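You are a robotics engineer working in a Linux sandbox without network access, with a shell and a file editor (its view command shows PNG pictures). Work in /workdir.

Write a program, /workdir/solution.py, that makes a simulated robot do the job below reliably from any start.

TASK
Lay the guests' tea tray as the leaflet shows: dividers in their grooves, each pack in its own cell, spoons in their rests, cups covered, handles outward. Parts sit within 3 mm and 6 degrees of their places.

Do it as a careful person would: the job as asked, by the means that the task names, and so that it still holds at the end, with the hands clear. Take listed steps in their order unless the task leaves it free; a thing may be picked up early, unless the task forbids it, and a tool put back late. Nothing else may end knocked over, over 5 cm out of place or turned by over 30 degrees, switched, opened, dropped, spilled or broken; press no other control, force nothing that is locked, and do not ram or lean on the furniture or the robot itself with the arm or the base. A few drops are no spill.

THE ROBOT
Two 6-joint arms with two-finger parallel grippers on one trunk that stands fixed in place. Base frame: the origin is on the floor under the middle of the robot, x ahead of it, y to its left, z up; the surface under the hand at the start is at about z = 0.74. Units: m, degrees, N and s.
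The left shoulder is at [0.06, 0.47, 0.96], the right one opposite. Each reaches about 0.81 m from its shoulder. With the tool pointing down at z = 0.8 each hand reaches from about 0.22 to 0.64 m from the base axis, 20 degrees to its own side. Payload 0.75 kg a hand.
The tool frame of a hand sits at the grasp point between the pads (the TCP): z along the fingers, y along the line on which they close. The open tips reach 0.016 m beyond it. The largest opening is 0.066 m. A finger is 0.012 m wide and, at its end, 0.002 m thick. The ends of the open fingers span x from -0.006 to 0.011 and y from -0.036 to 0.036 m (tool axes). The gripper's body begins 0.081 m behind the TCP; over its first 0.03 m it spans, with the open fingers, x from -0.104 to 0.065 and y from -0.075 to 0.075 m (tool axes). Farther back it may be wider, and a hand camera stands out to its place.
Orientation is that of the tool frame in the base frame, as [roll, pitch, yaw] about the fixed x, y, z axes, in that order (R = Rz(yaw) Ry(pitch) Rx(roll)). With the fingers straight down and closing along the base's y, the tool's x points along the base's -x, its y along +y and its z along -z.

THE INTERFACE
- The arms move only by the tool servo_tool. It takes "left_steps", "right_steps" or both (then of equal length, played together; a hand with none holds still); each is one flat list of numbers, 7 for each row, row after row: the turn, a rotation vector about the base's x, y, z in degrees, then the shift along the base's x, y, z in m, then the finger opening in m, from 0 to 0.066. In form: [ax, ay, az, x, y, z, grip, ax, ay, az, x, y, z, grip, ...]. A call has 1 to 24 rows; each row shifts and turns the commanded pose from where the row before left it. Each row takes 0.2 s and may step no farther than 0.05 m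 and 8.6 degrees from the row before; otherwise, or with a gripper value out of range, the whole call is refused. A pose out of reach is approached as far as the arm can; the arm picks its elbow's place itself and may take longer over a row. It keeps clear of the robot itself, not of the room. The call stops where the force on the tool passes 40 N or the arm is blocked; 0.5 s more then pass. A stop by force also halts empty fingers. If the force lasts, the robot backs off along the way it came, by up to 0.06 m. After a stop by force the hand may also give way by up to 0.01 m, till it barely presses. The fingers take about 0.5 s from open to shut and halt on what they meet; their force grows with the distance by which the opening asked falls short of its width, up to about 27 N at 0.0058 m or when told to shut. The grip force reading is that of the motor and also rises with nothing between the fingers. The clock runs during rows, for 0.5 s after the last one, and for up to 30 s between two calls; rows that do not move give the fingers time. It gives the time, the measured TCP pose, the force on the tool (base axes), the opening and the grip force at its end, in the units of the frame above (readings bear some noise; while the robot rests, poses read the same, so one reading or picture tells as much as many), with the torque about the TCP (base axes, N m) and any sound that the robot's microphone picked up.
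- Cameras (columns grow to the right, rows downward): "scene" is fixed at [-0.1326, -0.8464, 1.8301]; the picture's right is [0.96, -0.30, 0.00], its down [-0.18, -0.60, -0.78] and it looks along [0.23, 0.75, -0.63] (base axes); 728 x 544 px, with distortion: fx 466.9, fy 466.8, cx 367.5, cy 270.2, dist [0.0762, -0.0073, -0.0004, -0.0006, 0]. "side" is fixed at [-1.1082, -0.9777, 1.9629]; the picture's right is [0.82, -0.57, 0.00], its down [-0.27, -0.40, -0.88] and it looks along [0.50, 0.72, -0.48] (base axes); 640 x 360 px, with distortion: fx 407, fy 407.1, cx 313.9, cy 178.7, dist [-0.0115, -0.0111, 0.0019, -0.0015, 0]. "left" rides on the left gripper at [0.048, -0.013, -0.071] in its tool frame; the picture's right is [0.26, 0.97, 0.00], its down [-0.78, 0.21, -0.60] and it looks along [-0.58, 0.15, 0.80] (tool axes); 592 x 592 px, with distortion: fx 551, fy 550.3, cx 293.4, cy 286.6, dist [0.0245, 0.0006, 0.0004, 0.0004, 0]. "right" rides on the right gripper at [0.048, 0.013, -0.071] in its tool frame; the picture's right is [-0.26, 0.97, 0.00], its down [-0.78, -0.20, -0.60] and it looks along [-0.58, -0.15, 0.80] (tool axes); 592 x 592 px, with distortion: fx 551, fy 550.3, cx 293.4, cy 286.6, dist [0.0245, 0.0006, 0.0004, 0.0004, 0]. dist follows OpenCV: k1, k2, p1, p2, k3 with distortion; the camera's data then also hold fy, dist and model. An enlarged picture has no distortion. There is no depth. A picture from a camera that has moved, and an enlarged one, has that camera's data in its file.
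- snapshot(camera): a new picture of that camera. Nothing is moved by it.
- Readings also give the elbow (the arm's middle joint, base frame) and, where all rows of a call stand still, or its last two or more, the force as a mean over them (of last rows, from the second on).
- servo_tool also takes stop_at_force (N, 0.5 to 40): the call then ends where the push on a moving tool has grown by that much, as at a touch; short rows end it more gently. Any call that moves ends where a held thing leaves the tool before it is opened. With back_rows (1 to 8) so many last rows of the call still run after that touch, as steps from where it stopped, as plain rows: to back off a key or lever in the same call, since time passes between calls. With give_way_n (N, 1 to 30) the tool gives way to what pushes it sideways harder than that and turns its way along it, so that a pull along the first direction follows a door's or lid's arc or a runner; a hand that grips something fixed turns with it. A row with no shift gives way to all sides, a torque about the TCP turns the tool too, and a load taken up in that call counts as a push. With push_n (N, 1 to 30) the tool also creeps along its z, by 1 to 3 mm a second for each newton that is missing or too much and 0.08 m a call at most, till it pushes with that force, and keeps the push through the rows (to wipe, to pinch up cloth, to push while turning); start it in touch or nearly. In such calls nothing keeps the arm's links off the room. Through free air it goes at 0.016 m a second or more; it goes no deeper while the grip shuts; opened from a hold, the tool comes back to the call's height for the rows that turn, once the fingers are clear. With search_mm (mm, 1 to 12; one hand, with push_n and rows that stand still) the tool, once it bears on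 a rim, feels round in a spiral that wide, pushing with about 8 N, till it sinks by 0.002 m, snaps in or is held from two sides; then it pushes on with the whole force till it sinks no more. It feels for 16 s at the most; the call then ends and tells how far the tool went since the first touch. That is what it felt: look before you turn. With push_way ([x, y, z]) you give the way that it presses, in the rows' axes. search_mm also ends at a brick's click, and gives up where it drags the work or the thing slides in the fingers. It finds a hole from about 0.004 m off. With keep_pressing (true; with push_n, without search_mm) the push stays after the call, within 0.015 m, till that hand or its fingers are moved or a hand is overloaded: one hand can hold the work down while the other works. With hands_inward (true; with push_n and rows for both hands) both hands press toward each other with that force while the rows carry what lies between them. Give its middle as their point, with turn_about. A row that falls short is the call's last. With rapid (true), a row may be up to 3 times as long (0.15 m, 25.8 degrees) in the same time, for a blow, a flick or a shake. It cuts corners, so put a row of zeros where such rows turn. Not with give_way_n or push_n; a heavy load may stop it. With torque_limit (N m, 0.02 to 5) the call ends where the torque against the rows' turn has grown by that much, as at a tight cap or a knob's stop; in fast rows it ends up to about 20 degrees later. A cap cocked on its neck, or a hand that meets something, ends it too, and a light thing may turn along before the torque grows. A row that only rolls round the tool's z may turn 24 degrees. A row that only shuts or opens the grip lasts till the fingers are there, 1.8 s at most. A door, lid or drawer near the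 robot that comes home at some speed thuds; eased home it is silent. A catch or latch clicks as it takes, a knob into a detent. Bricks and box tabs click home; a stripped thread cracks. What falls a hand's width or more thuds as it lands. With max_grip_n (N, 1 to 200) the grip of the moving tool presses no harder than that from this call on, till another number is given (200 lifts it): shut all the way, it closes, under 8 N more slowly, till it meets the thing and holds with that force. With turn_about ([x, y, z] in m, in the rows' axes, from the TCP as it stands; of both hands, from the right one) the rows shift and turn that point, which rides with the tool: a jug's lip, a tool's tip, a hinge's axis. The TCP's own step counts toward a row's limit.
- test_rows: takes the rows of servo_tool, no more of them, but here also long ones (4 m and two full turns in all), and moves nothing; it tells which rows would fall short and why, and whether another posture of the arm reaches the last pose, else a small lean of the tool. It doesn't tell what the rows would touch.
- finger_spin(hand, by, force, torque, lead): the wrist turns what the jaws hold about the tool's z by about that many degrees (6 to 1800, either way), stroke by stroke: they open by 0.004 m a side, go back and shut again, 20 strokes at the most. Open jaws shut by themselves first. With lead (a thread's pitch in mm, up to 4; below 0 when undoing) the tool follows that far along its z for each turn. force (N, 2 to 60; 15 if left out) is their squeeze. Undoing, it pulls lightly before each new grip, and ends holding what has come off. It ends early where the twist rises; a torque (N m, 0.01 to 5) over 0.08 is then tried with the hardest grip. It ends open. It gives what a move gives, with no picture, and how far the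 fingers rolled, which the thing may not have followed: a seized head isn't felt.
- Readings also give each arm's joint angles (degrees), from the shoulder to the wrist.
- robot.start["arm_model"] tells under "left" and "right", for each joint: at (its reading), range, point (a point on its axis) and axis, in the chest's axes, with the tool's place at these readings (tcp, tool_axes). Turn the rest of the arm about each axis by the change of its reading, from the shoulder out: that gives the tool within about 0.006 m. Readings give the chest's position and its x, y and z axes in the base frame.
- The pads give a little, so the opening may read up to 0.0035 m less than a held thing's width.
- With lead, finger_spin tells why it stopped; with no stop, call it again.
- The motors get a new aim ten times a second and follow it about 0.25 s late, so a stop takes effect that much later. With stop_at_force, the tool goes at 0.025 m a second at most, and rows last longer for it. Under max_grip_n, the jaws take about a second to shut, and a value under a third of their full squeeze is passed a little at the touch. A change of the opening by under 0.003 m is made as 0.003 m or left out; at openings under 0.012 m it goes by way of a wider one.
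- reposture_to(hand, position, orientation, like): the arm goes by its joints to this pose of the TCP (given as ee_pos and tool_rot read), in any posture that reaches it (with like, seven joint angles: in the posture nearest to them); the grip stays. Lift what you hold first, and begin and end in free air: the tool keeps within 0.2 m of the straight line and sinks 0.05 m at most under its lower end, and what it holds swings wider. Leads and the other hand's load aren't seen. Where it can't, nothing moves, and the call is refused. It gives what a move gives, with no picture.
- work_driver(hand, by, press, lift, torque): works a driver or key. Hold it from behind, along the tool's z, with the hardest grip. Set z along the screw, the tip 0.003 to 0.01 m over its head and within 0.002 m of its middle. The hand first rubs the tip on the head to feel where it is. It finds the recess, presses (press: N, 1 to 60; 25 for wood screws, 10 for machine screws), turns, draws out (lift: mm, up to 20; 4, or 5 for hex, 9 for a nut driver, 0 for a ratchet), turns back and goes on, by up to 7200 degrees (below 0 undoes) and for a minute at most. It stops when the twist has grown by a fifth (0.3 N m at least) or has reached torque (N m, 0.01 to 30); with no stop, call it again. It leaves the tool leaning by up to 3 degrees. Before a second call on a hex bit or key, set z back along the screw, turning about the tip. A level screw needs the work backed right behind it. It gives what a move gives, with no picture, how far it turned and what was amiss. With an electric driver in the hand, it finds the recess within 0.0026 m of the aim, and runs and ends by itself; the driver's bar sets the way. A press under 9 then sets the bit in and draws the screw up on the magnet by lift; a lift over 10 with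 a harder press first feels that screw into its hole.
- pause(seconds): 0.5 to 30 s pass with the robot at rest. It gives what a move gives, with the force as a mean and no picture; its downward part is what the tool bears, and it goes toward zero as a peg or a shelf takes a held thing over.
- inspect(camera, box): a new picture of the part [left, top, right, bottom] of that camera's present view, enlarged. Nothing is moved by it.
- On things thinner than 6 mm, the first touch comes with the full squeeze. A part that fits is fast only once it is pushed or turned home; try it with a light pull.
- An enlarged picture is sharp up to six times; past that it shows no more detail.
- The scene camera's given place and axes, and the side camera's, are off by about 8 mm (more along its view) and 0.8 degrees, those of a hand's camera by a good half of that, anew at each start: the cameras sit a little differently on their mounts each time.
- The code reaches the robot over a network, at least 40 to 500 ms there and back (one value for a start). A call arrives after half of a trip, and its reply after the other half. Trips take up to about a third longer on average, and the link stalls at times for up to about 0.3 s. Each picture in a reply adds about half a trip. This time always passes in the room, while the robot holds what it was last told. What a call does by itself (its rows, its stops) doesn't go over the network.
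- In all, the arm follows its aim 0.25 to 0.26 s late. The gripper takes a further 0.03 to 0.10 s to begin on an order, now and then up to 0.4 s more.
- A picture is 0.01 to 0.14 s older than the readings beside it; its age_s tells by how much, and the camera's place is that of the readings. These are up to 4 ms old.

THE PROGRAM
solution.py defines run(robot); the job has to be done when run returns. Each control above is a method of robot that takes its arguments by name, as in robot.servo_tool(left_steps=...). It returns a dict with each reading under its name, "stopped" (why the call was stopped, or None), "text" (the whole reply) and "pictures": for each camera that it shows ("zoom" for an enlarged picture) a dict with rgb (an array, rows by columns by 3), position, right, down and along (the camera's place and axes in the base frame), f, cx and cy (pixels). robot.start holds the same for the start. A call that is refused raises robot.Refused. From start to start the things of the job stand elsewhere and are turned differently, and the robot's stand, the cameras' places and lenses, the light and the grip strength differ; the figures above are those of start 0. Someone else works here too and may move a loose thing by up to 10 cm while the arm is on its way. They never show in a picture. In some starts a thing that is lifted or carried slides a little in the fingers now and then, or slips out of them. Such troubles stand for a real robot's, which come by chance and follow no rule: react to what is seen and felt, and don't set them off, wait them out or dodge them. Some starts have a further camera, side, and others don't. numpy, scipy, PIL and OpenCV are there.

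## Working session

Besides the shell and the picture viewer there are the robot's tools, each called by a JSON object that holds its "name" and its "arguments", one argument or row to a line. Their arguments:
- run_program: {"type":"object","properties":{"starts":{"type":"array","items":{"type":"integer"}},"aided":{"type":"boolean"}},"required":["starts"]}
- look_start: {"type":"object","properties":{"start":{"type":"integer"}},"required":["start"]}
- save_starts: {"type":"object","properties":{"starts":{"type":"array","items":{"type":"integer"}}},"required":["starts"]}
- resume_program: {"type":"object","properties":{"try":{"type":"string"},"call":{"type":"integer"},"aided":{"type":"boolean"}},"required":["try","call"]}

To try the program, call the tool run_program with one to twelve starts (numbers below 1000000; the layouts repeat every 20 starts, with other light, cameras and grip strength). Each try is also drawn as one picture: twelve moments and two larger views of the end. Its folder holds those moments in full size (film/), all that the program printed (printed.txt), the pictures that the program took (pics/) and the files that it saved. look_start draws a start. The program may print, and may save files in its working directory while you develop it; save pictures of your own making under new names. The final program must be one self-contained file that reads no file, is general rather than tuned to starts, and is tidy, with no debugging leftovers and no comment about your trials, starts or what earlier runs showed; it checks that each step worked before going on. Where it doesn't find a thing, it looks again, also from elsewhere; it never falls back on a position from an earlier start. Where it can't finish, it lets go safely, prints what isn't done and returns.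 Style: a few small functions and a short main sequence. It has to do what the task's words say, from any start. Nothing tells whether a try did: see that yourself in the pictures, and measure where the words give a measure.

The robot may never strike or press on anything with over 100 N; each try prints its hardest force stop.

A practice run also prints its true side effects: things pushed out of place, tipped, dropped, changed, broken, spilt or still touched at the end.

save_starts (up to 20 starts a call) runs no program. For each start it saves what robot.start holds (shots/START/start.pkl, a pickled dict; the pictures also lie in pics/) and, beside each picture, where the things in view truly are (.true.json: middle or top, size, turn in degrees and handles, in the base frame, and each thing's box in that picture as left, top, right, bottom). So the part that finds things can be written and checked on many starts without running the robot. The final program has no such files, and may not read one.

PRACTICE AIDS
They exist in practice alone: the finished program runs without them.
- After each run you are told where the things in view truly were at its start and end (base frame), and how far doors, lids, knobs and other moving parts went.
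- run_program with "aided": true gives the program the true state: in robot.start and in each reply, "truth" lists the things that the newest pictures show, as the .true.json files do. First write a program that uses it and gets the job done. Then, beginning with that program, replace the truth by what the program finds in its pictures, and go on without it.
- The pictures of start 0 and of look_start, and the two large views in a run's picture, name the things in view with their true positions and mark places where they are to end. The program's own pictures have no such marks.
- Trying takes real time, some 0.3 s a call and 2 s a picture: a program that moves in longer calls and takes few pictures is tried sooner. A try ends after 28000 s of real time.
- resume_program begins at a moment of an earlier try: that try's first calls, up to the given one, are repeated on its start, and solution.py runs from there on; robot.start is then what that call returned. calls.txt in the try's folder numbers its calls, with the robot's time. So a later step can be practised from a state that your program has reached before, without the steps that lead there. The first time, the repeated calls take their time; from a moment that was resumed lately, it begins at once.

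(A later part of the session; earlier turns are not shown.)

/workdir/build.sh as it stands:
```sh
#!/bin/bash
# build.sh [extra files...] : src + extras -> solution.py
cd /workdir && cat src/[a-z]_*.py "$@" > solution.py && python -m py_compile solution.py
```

```bash
cd /workdir/dev && cat b1.py | head -40; export OMP_NUM_THREADS=1 OPENBLAS_NUM_THREADS=1; timeout 200 python x8.py 2>&1 | head -8
```

```text
"""b1.py [cases]: the general detector on the drop cases"""
from rep import *
C=pickle.load(open('/workdir/tmp/cases.pkl','rb'));R=None
for i in map(int,sys.argv[1:]):
    run,nc,a,b,k,pt,c=C[i]
    R=R if R and R.run.endswith(run) else Replay(run);j=R.job(b);j0=R.job(nc);vs=R.views(j,a,b)
    for q,q0 in zip(j.parts,j0.parts):
        if q.kind is j.parts[k].kind: q.pose=q0.pose
    part=j.parts[k];part.pose=None
    area=np.array([np.clip(pt[k]+np.array([-.15,.15]),*SEARCH_AREA[k]) for k in(0,1)])
    t0=time.process_time();F=fallen_poses(j,part,vs,area)
    mid=lambda T:moved(T,part.kind.middle[None])[0]
    off=lambda T:-1 if c is None else norm(mid(T)-c)*1e3
    print(i,run,part.name,len(vs),'%.0fs'%(time.process_time()-t0),'OK  ' if 0<=off(F[0][1])<19 else 'BAD ',' '.join('%.0fmm:%.2f/t%.0f/e%.2f/p%.1f/n%d'%(off(T),s,tilt(T),strange_edges(vs,moved(T,part.kind.shape.edges[:,:3])).mean(),max(max(sh.depth(moved(inv(P)@T,part.kind.inside)).max() for sh,P in j.fixtures),TABLE-moved(T,part.kind.inside)[:,2].min())*1e3,sum(len(v.outline(part.kind.shape,T,j.around(T[:3,3]))[0]) for v in vs)) for s,T in F),flush=True)
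2s None start20 92 pull [0. 0.] cost [32. 32.] front 0.255 trayfront 0.298 [-45. -30.   0.]
1s ('r', array([ 114., -117.]), 'aside 0.01') start21 -90 pull [-30. -30.] cost [23. 17.] front 0.239 trayfront 0.255 [-30. -30.   0.]
2s ('l', array([  56., -117.]), 'aside 0.03') start22 -96 pull [-45. -15.] cost [100.  25.] front 0.248 trayfront 0.287 [-45. -15.   0.]
2s ('l', array([ 124., -117.]), 'aside 0.00') start23 178 pull [-60.  60.] cost [176.  35.] front 0.249 trayfront 0.255 [-90.  30.   0.]
3s ('l', array([  25., -117.]), 'aside 0.04') start24 -88 pull [-150.  -45.] cost [269.  23.] front 0.306 trayfront 0.310 [-150.  -45.    0.]
1s ('l', array([-167.,  -96.]), 'aside 0.01') start25 -11 pull [-45. -15.] cost [102.  26.] front 0.299 trayfront 0.287 [-45. -15.   0.]
3s None start26 -91 pull [0. 0.] cost [24. 24.] front 0.200 trayfront 0.257 [0. 0. 0.]
3s ('l', array([ 124., -117.]), 'aside 0.01') start27 -176 pull [-75.  60.] cost [168.  28.] front 0.252 trayfront 0.217 [-45.  60.   0.]
```

```bash
cd /workdir/dev && export OMP_NUM_THREADS=1 OPENBLAS_NUM_THREADS=1; (timeout 300 python b1.py 0 5 10 15 20 > ../tmp/b1a.txt 2>&1 &); timeout 300 python b1.py 25 30 35 40 45 | cut -c1-150; sleep 8; cut -c1-150 ../tmp/b1a.txt; cd ..; cp -r src tmp/src_034; ./build.sh dev/debug.py dev/hook.py
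```

```text
25 032_start33 coffee 6 6s OK   1mm:0.72/t0/e0.43/p0.4/n772 1mm:0.72/t0/e0.43/p0.3/n771 13mm:0.23/t23/e0.25/p3.6/n758
30 032_start35 breakfast tea 6 5s OK   3mm:0.67/t90/e0.49/p-0.2/n706 3mm:0.67/t90/e0.49/p-0.2/n706 3mm:0.67/t90/e0.49/p-0.1/n706
35 032_start35 cover 6 5s OK   2mm:0.51/t4/e0.27/p-0.4/n715 14mm:0.36/t176/e0.22/p2.8/n650 37mm:0.11/t113/e0.17/p17.3/n379
40 032_start38 divider 6 5s OK   1mm:0.58/t92/e0.26/p-1.0/n539 6mm:0.37/t89/e0.19/p0.8/n531 182mm:0.21/t41/e0.07/p9.8/n259
45 032_start49 cup 6 12s OK   12mm:0.62/t0/e0.31/p-0.4/n831 12mm:0.62/t0/e0.31/p-0.4/n831 12mm:0.61/t0/e0.31/p-0.4/n829
0 029_start20 cup 4 8s OK   11mm:0.66/t1/e0.18/p-6.2/n586 11mm:0.66/t1/e0.18/p-6.2/n586 34mm:0.20/t149/e0.08/p2.2/n555
5 031_start28 cup 4 6s OK   11mm:0.51/t0/e0.21/p-1.5/n539 11mm:0.36/t177/e0.16/p1.6/n426 6mm:0.18/t156/e0.14/p2.8/n423
10 032_start21 milk 6 5s OK   2mm:0.57/t1/e0.46/p-0.5/n475 18mm:0.23/t146/e0.30/p-14.0/n687 15mm:0.21/t36/e0.25/p-1.4/n474
15 032_start23 divider 6 5s OK   2mm:0.62/t96/e0.52/p1.8/n529 2mm:0.62/t96/e0.52/p1.3/n529 44mm:0.13/t138/e0.24/p-0.6/n620
20 032_start26 cup 6 11s OK   14mm:0.61/t17/e0.27/p-1.9/n791 14mm:0.61/t17/e0.27/p-1.9/n791 18mm:0.14/t157/e0.18/p-9.2/n719
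```

{"name": "run_program", "arguments": {
  "starts": [63,89,92,58,41,67],
  "aided": true
}}

```text
start 63: the program ran to its end; ended at 1346 s after 836 calls; force stops 0; side effects: none; picture: runs/034_start63/film.png
truly, at the start (base frame, m): tea tray middle [0.488, 0.031, 0.765], turned 178.0 degrees; divider middle [0.458, 0.488, 0.772], turned -92.0 degrees; divider middle [0.455, 0.413, 0.772], turned -92.0 degrees; divider middle [0.452, 0.338, 0.772], turned -92.0 degrees; green tea pack middle [0.559, 0.378, 0.781], turned -92.0 degrees; breakfast tea pack middle [0.563, 0.506, 0.781], turned -92.0 degrees; coffee pack middle [0.572, 0.311, 0.781], turned 42.0 degrees; sugar pack middle [0.6, 0.44, 0.781], turned 36.0 degrees; tea cup middle [0.596, -0.164, 0.781], turned 28.0 degrees; cup cover middle [0.455, -0.305, 0.762], turned -90.0 degrees; milk portion middle [0.433, 0.262, 0.756], turned 173.0 degrees; coffee spoon middle [0.366, -0.145, 0.761], turned -90.0 degrees; tea cup middle [0.566, -0.302, 0.781], turned 49.0 degrees; cup cover middle [0.364, -0.286, 0.762], turned -24.0 degrees; milk portion middle [0.316, 0.36, 0.762], turned -59.0 degrees; coffee spoon middle [0.366, -0.2, 0.761], turned -90.0 degrees
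truly, at the end (base frame, m): tea tray middle [0.43, 0.102, 0.765], turned 178.0 degrees; divider middle [0.504, 0.023, 0.784], turned -2.0 degrees; divider middle [0.466, 0.024, 0.784], turned -2.0 degrees; divider middle [0.542, 0.022, 0.784], turned -2.0 degrees; green tea pack middle [0.562, 0.021, 0.793], turned 178.0 degrees; breakfast tea pack middle [0.524, 0.022, 0.793], turned -2.0 degrees; coffee pack middle [0.486, 0.023, 0.793], turned -2.0 degrees; sugar pack middle [0.448, 0.024, 0.793], turned -2.0 degrees; tea cup middle [0.313, 0.145, 0.783], turned 179.0 degrees; cup cover middle [0.539, 0.138, 0.824], turned -48.0 degrees; milk portion middle [0.434, 0.18, 0.764], turned 124.0 degrees; coffee spoon middle [0.481, 0.146, 0.773], turned 179.0 degrees; tea cup middle [0.552, 0.137, 0.783], turned -3.0 degrees; cup cover middle [0.323, 0.145, 0.824], turned 154.0 degrees; milk portion middle [0.431, 0.12, 0.764], turned -33.0 degrees; coffee spoon middle [0.382, 0.149, 0.773], turned 178.0 degrees
cpu 183 s, 262 MB

start 89: the program ran to its end; ended at 2101 s after 1145 calls; force stops 0; side effects: tea spoon on the floor; tea cup is still touched; picture: runs/034_start89/film.png
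truly, at the start (base frame, m): tea tray middle [0.521, 0.043, 0.765], turned 176.0 degrees; divider middle [0.509, 0.43, 0.772], turned -90.0 degrees; divider middle [0.509, 0.355, 0.772], turned -90.0 degrees; divider middle [0.509, 0.28, 0.772], turned -90.0 degrees; green tea pack middle [0.638, 0.324, 0.781], turned 75.0 degrees; breakfast tea pack middle [0.632, 0.464, 0.781], turned -55.0 degrees; coffee pack middle [0.642, 0.236, 0.781], turned 115.0 degrees; sugar pack middle [0.614, 0.387, 0.781], turned -90.0 degrees; tea cup middle [0.625, -0.223, 0.781], turned -85.0 degrees; cup cover middle [0.556, -0.411, 0.762], turned -50.0 degrees; milk portion middle [0.408, 0.469, 0.762], turned -15.0 degrees; coffee spoon middle [0.439, -0.22, 0.761], turned -85.0 degrees; tea cup middle [0.67, -0.327, 0.781], turned 33.0 degrees; cup cover middle [0.38, -0.356, 0.762], turned 1.0 degrees; milk portion middle [0.401, 0.353, 0.762], turned 134.0 degrees; coffee spoon middle [0.444, -0.275, 0.761], turned -85.0 degrees
truly, at the end (base frame, m): tea tray middle [0.449, 0.091, 0.765], turned 177.0 degrees; divider middle [0.521, 0.011, 0.784], turned 177.0 degrees; divider middle [0.483, 0.013, 0.784], turned -3.0 degrees; divider middle [0.56, 0.009, 0.784], turned 177.0 degrees; green tea pack middle [0.579, 0.008, 0.793], turned -3.0 degrees; breakfast tea pack middle [0.541, 0.009, 0.793], turned -3.0 degrees; coffee pack middle [0.501, 0.012, 0.793], turned 177.0 degrees; sugar pack middle [0.464, 0.015, 0.793], turned -3.0 degrees; tea cup middle [0.63, -0.221, 0.781], turned -94.0 degrees; cup cover middle [0.556, -0.411, 0.762], turned -50.0 degrees; milk portion middle [0.453, 0.169, 0.764], turned -30.0 degrees; coffee spoon middle [0.501, 0.134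, 0.773], turned 177.0 degrees; tea cup middle [0.671, -0.327, 0.781], turned 33.0 degrees; cup cover middle [0.38, -0.356, 0.762], turned 1.0 degrees; milk portion middle [0.451, 0.11, 0.764], turned 145.0 degrees; coffee spoon middle [0.216, -0.057, 0.002], turned -118.0 degrees
CRASH TimeoutError: cap
cpu 305 s, 250 MB

start 92: the program ran to its end; ended at 1399 s after 878 calls; force stops 0; side effects: none; picture: runs/034_start92/film.png
truly, at the start (base frame, m): tea tray middle [0.488, 0.129, 0.765], turned -92.0 degrees; divider middle [0.415, 0.536, 0.772], turned -87.0 degrees; divider middle [0.419, 0.461, 0.772], turned -87.0 degrees; divider middle [0.422, 0.386, 0.772], turned -87.0 degrees; green tea pack middle [0.525, 0.434, 0.781], turned -87.0 degrees; breakfast tea pack middle [0.608, 0.595, 0.756], turned -68.0 degrees; coffee pack middle [0.563, 0.374, 0.781], turned 170.0 degrees; sugar pack middle [0.522, 0.498, 0.781], turned -87.0 degrees; tea cup middle [0.571, -0.206, 0.78], turned 103.0 degrees; cup cover middle [0.436, -0.245, 0.762], turned 10.0 degrees; milk portion middle [0.35, 0.552, 0.762], turned -70.0 degrees; coffee spoon middle [0.341, -0.113, 0.761], turned -93.0 degrees; tea cup middle [0.557, -0.299, 0.781], turned -5.0 degrees; cup cover middle [0.295, -0.303, 0.762], turned -6.0 degrees; milk portion middle [0.286, 0.425, 0.762], turned 27.0 degrees; coffee spoon middle [0.339, -0.168, 0.761], turned -93.0 degrees
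truly, at the end (base frame, m): tea tray middle [0.363, 0.104, 0.765], turned -89.0 degrees; divider middle [0.438, 0.182, 0.784], turned -89.0 degrees; divider middle [0.437, 0.22, 0.784], turned -89.0 degrees; divider middle [0.439, 0.144, 0.784], turned -89.0 degrees; green tea pack middle [0.437, 0.239, 0.793], turned -89.0 degrees; breakfast tea pack middle [0.438, 0.2, 0.793], turned -89.0 degrees; coffee pack middle [0.439, 0.162, 0.793], turned 91.0 degrees; sugar pack middle [0.439, 0.125, 0.793], turned -90.0 degrees; tea cup middle [0.325, -0.016, 0.783], turned -88.0 degrees; cup cover middle [0.325, -0.003, 0.824], turned 35.0 degrees; milk portion middle [0.346, 0.104, 0.764], turned -174.0 degrees; coffee spoon middle [0.316, 0.154, 0.773], turned -89.0 degrees; tea cup middle [0.321, 0.223, 0.783], turned 91.0 degrees; cup cover middle [0.321, 0.212, 0.824], turned -96.0 degrees; milk portion middle [0.286, 0.104, 0.764], turned -3.0 degrees; coffee spoon middle [0.32, 0.053, 0.773], turned -88.0 degrees
cpu 204 s, 289 MB

start 58: the program ran to its end; ended at 1413 s after 864 calls; force stops 0; side effects: none; picture: runs/034_start58/film.png
truly, at the start (base frame, m): tea tray middle [0.457, 0.02, 0.765], turned -86.0 degrees; divider middle [0.459, 0.43, 0.772], turned -90.0 degrees; divider middle [0.459, 0.355, 0.772], turned -90.0 degrees; divider middle [0.459, 0.28, 0.772], turned -90.0 degrees; green tea pack middle [0.564, 0.323, 0.781], turned -90.0 degrees; breakfast tea pack middle [0.619, 0.518, 0.756], turned 52.0 degrees; coffee pack middle [0.582, 0.25, 0.781], turned 171.0 degrees; sugar pack middle [0.59, 0.415, 0.781], turned -66.0 degrees; tea cup middle [0.569, -0.224, 0.781], turned -90.0 degrees; cup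 cover middle [0.474, -0.365, 0.762], turned -90.0 degrees; milk portion middle [0.31, 0.444, 0.762], turned -22.0 degrees; coffee spoon middle [0.384, -0.205, 0.761], turned -90.0 degrees; tea cup middle [0.59, -0.357, 0.781], turned -162.0 degrees; cup cover middle [0.37, -0.422, 0.761], turned 79.0 degrees; milk portion middle [0.277, 0.248, 0.756], turned -49.0 degrees; coffee spoon middle [0.384, -0.26, 0.761], turned -90.0 degrees
truly, at the end (base frame, m): tea tray middle [0.413, 0.023, 0.765], turned -84.0 degrees; divider middle [0.477, 0.145, 0.784], turned -84.0 degrees; divider middle [0.481, 0.106, 0.784], turned -84.0 degrees; divider middle [0.485, 0.069, 0.784], turned -84.0 degrees; green tea pack middle [0.475, 0.163, 0.793], turned -84.0 degrees; breakfast tea pack middle [0.477, 0.127, 0.793], turned 96.0 degrees; coffee pack middle [0.483, 0.087, 0.793], turned 96.0 degrees; sugar pack middle [0.486, 0.05, 0.793], turned -84.0 degrees; tea cup middle [0.384, -0.1, 0.783], turned -86.0 degrees; cup cover middle [0.384, -0.088, 0.824], turned -58.0 degrees; milk portion middle [0.395, 0.021, 0.764], turned -107.0 degrees; coffee spoon middle [0.362, 0.069, 0.773], turned -84.0 degrees; tea cup middle [0.361, 0.137, 0.783], turned 97.0 degrees; cup cover middle [0.361, 0.127, 0.824], turned -127.0 degrees; milk portion middle [0.336, 0.014, 0.764], turned -54.0 degrees; coffee spoon middle [0.372, -0.031, 0.773], turned -84.0 degrees
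cpu 181 s, 283 MB

start 41: the program ran to its end; ended at 1815 s after 1048 calls; force stops 0; side effects: none; picture: runs/034_start41/film.png
truly, at the start (base frame, m): tea tray middle [0.414, 0.092, 0.765], turned -90.0 degrees; divider middle [0.458, 0.477, 0.772], turned -90.0 degrees; divider middle [0.458, 0.402, 0.772], turned -90.0 degrees; divider middle [0.458, 0.327, 0.772], turned -90.0 degrees; green tea pack middle [0.563, 0.37, 0.781], turned -90.0 degrees; breakfast tea pack middle [0.556, 0.452, 0.781], turned -166.0 degrees; coffee pack middle [0.651, 0.257, 0.756], turned -101.0 degrees; sugar pack middle [0.665, 0.416, 0.756], turned 161.0 degrees; tea cup middle [0.616, -0.168, 0.781], turned 19.0 degrees; cup cover middle [0.457, -0.308, 0.762], turned -115.0 degrees; milk portion middle [0.391, 0.483, 0.762], turned -4.0 degrees; coffee spoon middle [0.386, -0.147, 0.761], turned -91.0 degrees; tea cup middle [0.568, -0.288, 0.781], turned -91.0 degrees; cup cover middle [0.347, -0.308, 0.762], turned -115.0 degrees; milk portion middle [0.277, 0.387, 0.756], turned 83.0 degrees; coffee spoon middle [0.385, -0.202, 0.761], turned -91.0 degrees
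truly, at the end (base frame, m): tea tray middle [0.387, 0.062, 0.765], turned -90.0 degrees; divider middle [0.464, 0.175, 0.784], turned 90.0 degrees; divider middle [0.464, 0.099, 0.784], turned 90.0 degrees; divider middle [0.463, 0.137, 0.784], turned -90.0 degrees; green tea pack middle [0.465, 0.193, 0.793], turned -90.0 degrees; breakfast tea pack middle [0.464, 0.157, 0.793], turned 90.0 degrees; coffee pack middle [0.465, 0.117, 0.793], turned -90.0 degrees; sugar pack middle [0.463, 0.08, 0.793], turned 90.0 degrees; tea cup middle [0.347, 0.182, 0.783], turned 89.0 degrees; cup cover middle [0.347, 0.171, 0.824], turned -160.0 degrees; milk portion middle [0.368, 0.063, 0.764], turned -94.0 degrees; coffee spoon middle [0.343, 0.112, 0.773], turned -90.0 degrees; tea cup middle [0.346, -0.057, 0.783], turned -91.0 degrees; cup cover middle [0.347, -0.046, 0.824], turned -86.0 degrees; milk portion middle [0.309, 0.061, 0.764], turned -57.0 degrees; coffee spoon middle [0.341, 0.011, 0.773], turned -90.0 degrees
cpu 388 s, 257 MB

start 67: the program ran to its end; ended at 2073 s after 1155 calls; force stops 0; side effects: none; picture: runs/034_start67/film.png
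truly, at the start (base frame, m): tea tray middle [0.466, -0.016, 0.765], turned -176.0 degrees; divider middle [0.495, 0.387, 0.772], turned -92.0 degrees; divider middle [0.492, 0.312, 0.772], turned -92.0 degrees; divider middle [0.49, 0.237, 0.772], turned -92.0 degrees; green tea pack middle [0.596, 0.276, 0.781], turned -92.0 degrees; breakfast tea pack middle [0.594, 0.407, 0.781], turned 173.0 degrees; coffee pack middle [0.593, 0.201, 0.781], turned -137.0 degrees; sugar pack middle [0.599, 0.34, 0.781], turned -92.0 degrees; tea cup middle [0.616, -0.279, 0.781], turned 42.0 degrees; cup cover middle [0.485, -0.42, 0.762], turned -90.0 degrees; milk portion middle [0.404, 0.397, 0.762], turned -177.0 degrees; coffee spoon middle [0.394, -0.26, 0.761], turned -90.0 degrees; tea cup middle [0.585, -0.421, 0.781], turned -103.0 degrees; cup cover middle [0.354, -0.462, 0.762], turned -137.0 degrees; milk portion middle [0.377, 0.206, 0.762], turned 100.0 degrees; coffee spoon middle [0.394, -0.315, 0.761], turned -90.0 degrees
truly, at the end (base frame, m): tea tray middle [0.394, 0.047, 0.765], turned -175.0 degrees; divider middle [0.438, -0.026, 0.784], turned 5.0 degrees; divider middle [0.514, -0.019, 0.784], turned 5.0 degrees; divider middle [0.476, -0.022, 0.784], turned 5.0 degrees; green tea pack middle [0.533, -0.016, 0.793], turned -175.0 degrees; breakfast tea pack middle [0.496, -0.019, 0.793], turned 5.0 degrees; coffee pack middle [0.458, -0.025, 0.793], turned -175.0 degrees; sugar pack middle [0.418, -0.026, 0.793], turned 5.0 degrees; tea cup middle [0.271, 0.076, 0.783], turned -173.0 degrees; cup cover middle [0.498, 0.096, 0.824], turned -148.0 degrees; milk portion middle [0.387, 0.125, 0.764], turned -127.0 degrees; coffee spoon middle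 [0.421, -0.095, 0.742], turned -103.0 degrees; tea cup middle [0.508, 0.096, 0.783], turned 5.0 degrees; cup cover middle [0.283, 0.076, 0.824], turned -29.0 degrees; milk portion middle [0.393, 0.064, 0.764], turned -98.0 degrees; coffee spoon middle [0.44, 0.097, 0.773], turned -176.0 degrees
Not done: spoon
cpu 332 s, 261 MB
```

```bash
cd /workdir && python dev/sum.py 034; grep -c hook runs/034*/notes.txt; cat dev/tl.sh; dev/tl.sh runs/034_start89 0 2000 'CARRY|TROUBLE|REVIEW|located|faces|fallen' 220 | sed -n '/spoon/,$p' | head -90
```

```text
034_start41 1814s 1049c carries 27 slips 0 trouble 8 reviews 22 short 0  green:[2. 2. 0.] y0 t0 coffee pack:[2. 2. 0.] y0 t0 bottle:unseen worst 1.5 | cpu 388 s, 257 MB;
034_start58 1412s 865c carries 23 slips 0 trouble 4 reviews 12 short 0  bottle:unseen worst 2.3 | cpu 181 s, 283 MB;
034_start63 1345s 837c carries 24 slips 0 trouble 3 reviews 11 short 0  bottle:unseen worst 2.2 | cpu 183 s, 262 MB;
034_start67 2072s 1156c carries 30 slips 0 trouble 7 reviews 29 short 0  bottle:unseen spoon:[-100.2   -0.3    0. ] y-1 t0 worst 1.9 | Not done: spoon;cpu 332 s, 261 MB;
034_start89 2100s 1146c carries 23 slips 3 trouble 8 reviews 26 short 0  bottle:unseen spoon:[-99.7  -0.2   0. ] y0 t0 tea cup:[-76.9 342.2   7. ] y88 t2 tea cup:[-315.3  342.2    7. ] y88 t2 cover:[153.5 490.  -62. ] y0 t0 cover:[-62.5 490.  -62. ] y0 t0 worst 1.6 | CRASH TimeoutError: cap;cpu 305 s, 250 MB;
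034_start92 1399s 879c carries 25 slips 0 trouble 6 reviews 16 short 0  bottle:unseen worst 1.7 | cpu 204 s, 289 MB;
runs/034_start41/notes.txt:12
runs/034_start58/notes.txt:8
runs/034_start63/notes.txt:6
runs/034_start67/notes.txt:14
runs/034_start89/notes.txt:6
runs/034_start92/notes.txt:10
#!/bin/bash
# tl.sh RUN from to : condensed timeline
awk -v a=$2 -v b=$3 '{n=substr($2,2)+0} n>=a && n<=b' /workdir/runs/$1/notes.txt | grep -E "${4:-CARRY|TROUBLE|pull |located|SHORT|lowered}" | sed -E 's/stopped in row [0-9]+ \((left|right) hand\): //; s/; the commanded pose is now the measured one//; s/ +/ /g; s/^ ?[0-9]+ //; s/np.float64//g' | cut -c1-${5:-125}awk: fatal: cannot open file `/workdir/runs/runs/034_start89/notes.txt' for reading: No such file or directory
```

```bash
cd /workdir && dev/tl.sh 034_start89 0 2000 'CARRY|TROUBLE|REVIEW|located|faces|fallen' 200 | cut -c1-170 | tail -75
```

```text
#292 CARRY divider left 29.91 [0.56 0. ] 89.93 [0.36 0.05] 90.00 lean [43.21 10. ] 48.00 press
#315 CARRY divider left 13.36 [0.36 0.05] 90.00 [0.56 0. ] 0.00 lean [34. 56.] 56.50 press
#318 TROUBLE ('divider',) it is not where it was
#318 REVIEW [0.36 0.05]
#330 fallen divider 0.63 [389. 89. 762.] 90 0.63 [364. 47. 762.] 90 0.16 [412. 75. 762.] 90
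#330 located divider 0.63 [364.26 47.32 762.01] 89.75
#330 CARRY divider left 17.17 [0.39 0.09] 90.25 [0.56 0. ] 0.00 lean [34.25 56. ] 56.50 press
#367 CARRY divider left 3.96 [0.52 0.43] 0.74 [0.52 0.01] 0.00 lean [23.28 24. ] 56.50 
#469 CARRY divider left 2.13 [0.52 0.43] 1.24 [0.48 0.01] 0.00 lean [14.79 16. ] 56.50 
#475 TROUBLE ('divider',) it is not where it was
#475 REVIEW [0.52 0.43]
#487 fallen divider 0.61 [525. 279. 766.] 90 0.33 [505. 327. 765.] 92 0.18 [545. 325. 759.] 83
#487 located divider 0.61 [525.22 278.67 765.5 ] 89.69
#487 CARRY divider left 8.28 [0.53 0.28] 89.69 [0.48 0.01] 0.00 lean [33.69 56. ] 56.50 press
#535 REVIEW [0.45 0.09]
#545 CARRY green tea left 13.28 [0.64 0.32] 0.24 [0.43 0.25] 0.00 lean [8.21 8. ] 32 
#561 CARRY green tea left 6.07 [0.43 0.25] 0.00 [0.58 0. ] 0.00 lean [40. 40.] 48 
#595 CARRY breakfast tea left 4.05 [0.64 0.46] 0.24 [0.54 0.01] 0.00 lean [32.23 32. ] 48 
#624 CARRY coffee left 2.74 [0.65 0.23] 0.29 [0.5 0.01] 0.00 lean [24.02 24. ] 48 
#663 CARRY sugar left 1.75 [0.62 0.38] 0.34 [0.47 0.01] 0.00 lean [16.12 16. ] 48 
#697 REVIEW [0.45 0.09]
#707 CARRY bottle right 0.65 [ 0.55 -0.27] 0.19 [0.34 0.03] 0.00 lean [8.07 8. ] 52.20 
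#739 REVIEW [0.45 0.09]
#750 CARRY milk left 1.47 [0.41 0.35] 0.18 [0.45 0.11] 0.00 lean [0.18 0. ] 34.50 
#778 CARRY milk left 1.52 [0.41 0.47] 0.49 [0.46 0.17] 0.00 lean [0.49 0. ] 34.50 
#790 TROUBLE in put the held thing left the tool 0.00 [459.44 171.68 819.54]
#792 TROUBLE ('milk',) the held thing left the tool
#792 REVIEW [0.46 0.17]
#807 fallen milk 0.70 [457. 176. 761.] 53 0.27 [461. 134. 793.] 128 0.71 [457. 176. 761.] 53
#807 located milk 0.71 [456.94 175.78 760.92] 52.82
#807 CARRY milk left 4.27 [0.46 0.18] 52.82 [0.46 0.17] 0.00 lean [14.49 40. ] 34.50 
#828 REVIEW [0.45 0.09]
#838 CARRY spoon right 11.50 [ 0.44 -0.28] 0.98 [ 0.33 -0.11] 0.00 lean [0.98 0. ] 9 press
#855 CARRY spoon left 5.59 [ 0.33 -0.11] 0.00 [0.5 0.13] 0.00 lean [24. 24.] 9 press
#866 TROUBLE in put the held thing left the tool 0.00 [341.06 -95.14 863.89]
#868 TROUBLE ('spoon',) the held thing left the tool
#868 REVIEW [ 0.34 -0.1 ]
#883 fallen spoon 0.14 [ 297. -120. 736.] 86 0.15 [ 297. -105. 736.] 86 0.10 [ 297. -130. 735.] 86
#883 REVIEW [ 0.37 -0.17]
#895 fallen spoon 0.15 [ 297. -103. 735.] 84 0.24 [300. -63. 745.] 96 0.21 [ 295. -109. 736.] 108
#895 REVIEW [0.37 0.06]
#909 fallen spoon 0.22 [239. -87. 781.] 57 0.30 [252. -83. 801.] 57 0.23 [256. -94. 820.] 122
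#909 REVIEW [ 0.58 -0.17]
#923 fallen spoon 0.15 [719. -43. 763.] 60 0.23 [708. -51. 798.] 115 0.25 [718. -54. 775.] 119
#923 REVIEW [ 0.37 -0.39]
#935 fallen spoon 0.20 [ 293. -339. 731.] 94 0.20 [ 293. -319. 731.] 94 0.20 [ 293. -371. 743.] 95
#935 REVIEW [0.58 0.06]
#950 fallen spoon 0.19 [723. 30. 762.] 136 0.26 [731. 47. 761.] 67 0.25 [724. 114. 768.] 136
#950 REVIEW [ 0.58 -0.39]
#964 fallen spoon 0.06 [ 662. -277. 742.] 127 0.09 [ 643. -301. 747.] 3 0.07 [ 633. -274. 752.] 177
#964 REVIEW [0.37 0.29]
#978 fallen spoon 0.17 [300. 304. 741.] 164 0.07 [304. 276. 732.] 62 0.08 [303. 249. 733.] 61
#978 REVIEW [0.58 0.29]
#990 fallen spoon 0.15 [720. 263. 804.] 58 0.13 [720. 266. 811.] 120 0.15 [720. 202. 805.] 123
#990 REVIEW [0.37 0.52]
#1002 fallen spoon 0.16 [491. 624. 741.] 105 0.30 [474. 628. 739.] 62 0.20 [303. 447. 741.] 113
#1002 REVIEW [0.58 0.52]
#1014 fallen spoon 0.28 [482. 627. 738.] 68 0.15 [451. 512. 757.] 111 0.13 [447. 500. 758.] 67
#1014 CARRY spoon right 13.51 [ 0.44 -0.22] 2.75 [ 0.39 -0.11] 0.00 lean [2.75 0. ] 9 press
#1025 TROUBLE in put the held thing left the tool 0.00 [ 393.72 -110.61 776.88]
#1027 TROUBLE ('spoon',) the held thing left the tool
#1027 REVIEW [ 0.39 -0.11]
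#1042 fallen spoon 0.57 [ 399. -121. 741.] 7 0.57 [ 399. -121. 741.] 7 0.18 [ 299. -151. 744.] 96
#1042 located spoon 0.57 [ 398.87 -121.19 741.32] 6.82
#1042 fallen spoon 0.18 [ 299. -151. 744.] 95 0.15 [ 298. -116. 735.] 73 0.19 [ 299. -184. 744.] 95
#1051 faces 6.82 2.95 2.64
#1051 CARRY spoon left 6.95 [ 0.4 -0.12] 6.82 [0.5 0.13] 0.00 lean [25.75 24. ] 9 press
#1096 REVIEW [0.45 0.09]
#1106 fallen spoon 0.04 [432. 33. 782.] 124 0.09 [374. 39. 775.] 54 0.09 [389. 20. 758.] 1
#1106 REVIEW [0.45 0.09]
#1114 fallen spoon 0.00 [518. 41. 757.] 98 0.00 [530. 40. 756.] 97 0.00 [501. 41. 759.] 163
#1114 REVIEW [0.45 0.09]
#1122 fallen spoon 0.05 [374. 33. 757.] 91 0.08 [382. 35. 787.] 108 0.02 [530. 38. 756.] 113
#1122 CARRY cup right 6.85 [ 0.62 -0.22] 0.17 [ 0.33 -0.11] 0.00 lean [8.05 8. ] 60 
#1137 TROUBLE in put the held thing left the tool (hook) 58.10 [ 433.28 -103.05 817.51]
```

```bash
cd /workdir && dev/tl.sh 034_start67 0 2000 'CARRY|TROUBLE|REVIEW|located|faces|fallen' 200 | cut -c1-170 | sed -n '/CARRY spoon/,$p' | head -90
```

```text
#692 CARRY spoon right 6.83 [ 0.4 -0.32] 1.36 [0.44 0.1 ] 24.00 lean [16.64 28.58] 9 press
#738 CARRY spoon right 3.93 [ 0.4 -0.26] 2.65 [0.34 0.09] 12.00 lean [ 8.79 14.39] 9 
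#751 TROUBLE in put the held thing left the tool (hook) 0.00 [408.37 -27.09 865.02]
#753 TROUBLE ('spoon',) the held thing left the tool (hook)
#753 REVIEW [ 0.41 -0.03]
#768 fallen spoon 0.58 [424. -95. 746.] 177 0.59 [424. -95. 741.] 1 0.42 [393. -87. 741.] 15
#768 located spoon 0.59 [424.38 -94.93 740.73] 0.93
#776 faces 0.93 2.88 2.47
#776 CARRY spoon left inf [ 0.42 -0.09] 0.93 [ 0.42 -0.09] 0.93 lean [176.65 176.65] 9 
#776 REVIEW [ 0.42 -0.09]
#788 fallen spoon 0.61 [425. -95. 741.] 8 0.61 [425. -95. 741.] 8 0.61 [425. -95. 741.] 11
#788 located spoon 0.61 [424.86 -95.17 741.17] 11.15
#796 faces 11.15 2.80 2.49
#796 REVIEW [0.4 0.05]
#806 CARRY spoon left inf [ 0.42 -0.1 ] 11.21 [ 0.42 -0.1 ] 11.21 lean [168.71 168.71] 9 
#806 REVIEW [ 0.42 -0.1 ]
#821 fallen spoon 0.63 [425. -95. 741.] 8 0.63 [425. -95. 741.] 8 0.63 [425. -95. 741.] 8
#821 located spoon 0.63 [424.53 -95. 740.65] 7.88
#829 faces 7.88 2.81 2.52
#829 REVIEW [0.4 0.05]
#839 CARRY spoon left inf [ 0.42 -0.09] 7.22 [ 0.42 -0.09] 7.22 lean [172.52 172.52] 9 
#839 REVIEW [ 0.42 -0.09]
#853 fallen spoon 0.57 [424. -95. 741.] 7 0.57 [424. -95. 741.] 7 0.57 [424. -95. 741.] 7
#853 located spoon 0.57 [424.48 -94.97 740.98] 6.86
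#861 faces 6.86 3.03 2.54
#861 REVIEW [0.4 0.05]
#871 CARRY cup right 6.97 [ 0.59 -0.41] 0.15 [0.35 0.03] 0.00 lean [0.15 0. ] 60 
#882 TROUBLE in put the held thing left the tool (hook) 0.00 [ 522.44 -298.7 834.83]
#884 TROUBLE ('cup',) the held thing left the tool (hook)
#884 REVIEW [ 0.52 -0.3 ]
#899 fallen cup 0.60 [ 551. -346. 749.] 0 0.60 [ 551. -346. 749.] 0 0.60 [ 551. -346. 749.] 0
#899 located cup 0.60 [ 550.81 -345.82 748.73] 0.11
#899 CARRY cup right 7.57 [ 0.55 -0.35] 0.11 [0.5 0.1] 0.00 lean [48.1 48. ] 60 
#922 CARRY cup right 1.47 [ 0.61 -0.29] 0.28 [0.29 0.08] 0.00 lean [8.2 8. ] 60 
#956 REVIEW [0.4 0.05]
#966 CARRY cover right 4.52 [ 0.49 -0.42] 0.09 [0.5 0.1] 0.00 lean [39.94 40. ] 16 
#977 TROUBLE in put the held thing left the tool (hook) 0.00 [ 577.48 -154.48 836.36]
#979 TROUBLE ('cover',) the held thing left the tool (hook)
#979 REVIEW [ 0.58 -0.15]
#995 fallen cover 0.53 [ 569. -221. 747.] 15 0.36 [ 569. -217. 760.] 164 0.19 [ 563. -218. 752.] 158
#995 located cover 0.53 [ 568.96 -221.19 746.62] 15.29
#995 CARRY cover right 4.39 [ 0.57 -0.22] 15.29 [0.5 0.1] 0.00 lean [24.76 40. ] 16 
#1022 CARRY cover right 1.13 [ 0.36 -0.46] 0.14 [0.29 0.08] 0.00 lean [7.86 8. ] 16 
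#1044 REVIEW [0.4 0.05]
#1054 CARRY spoon left inf [ 0.42 -0.1 ] 4.89 [ 0.42 -0.1 ] 4.89 lean [174.63 174.63] 9 
#1054 REVIEW [ 0.42 -0.1 ]
#1068 fallen spoon 0.61 [425. -95. 745.] 177 0.62 [424. -95. 740.] 3 0.61 [424. -95. 740.] 5
#1068 located spoon 0.62 [424.33 -94.8 740.37] 2.79
#1077 faces 2.79 2.98 2.58
#1077 REVIEW [0.4 0.05]
#1087 CARRY spoon left inf [ 0.42 -0.1 ] 2.21 [ 0.42 -0.1 ] 2.21 lean [176.92 176.92] 9 
#1087 REVIEW [ 0.42 -0.1 ]
#1102 fallen spoon 0.62 [425. -95. 740.] 7 0.62 [425. -95. 740.] 8 0.62 [425. -95. 740.] 8
#1102 located spoon 0.62 [424.53 -94.98 740.33] 7.68
#1110 faces 7.68 2.87 2.45
#1110 REVIEW [0.4 0.05]
#1120 CARRY spoon left inf [ 0.42 -0.1 ] 6.97 [ 0.42 -0.1 ] 6.97 lean [172.95 172.95] 9 
#1120 REVIEW [ 0.42 -0.1 ]
#1134 fallen spoon 0.63 [425. -95. 741.] 7 0.63 [425. -95. 741.] 8 0.63 [425. -95. 741.] 8
#1134 located spoon 0.63 [424.66 -94.72 740.66] 7.58
#1142 faces 7.58 2.81 2.50
#1142 REVIEW [0.4 0.05]
```

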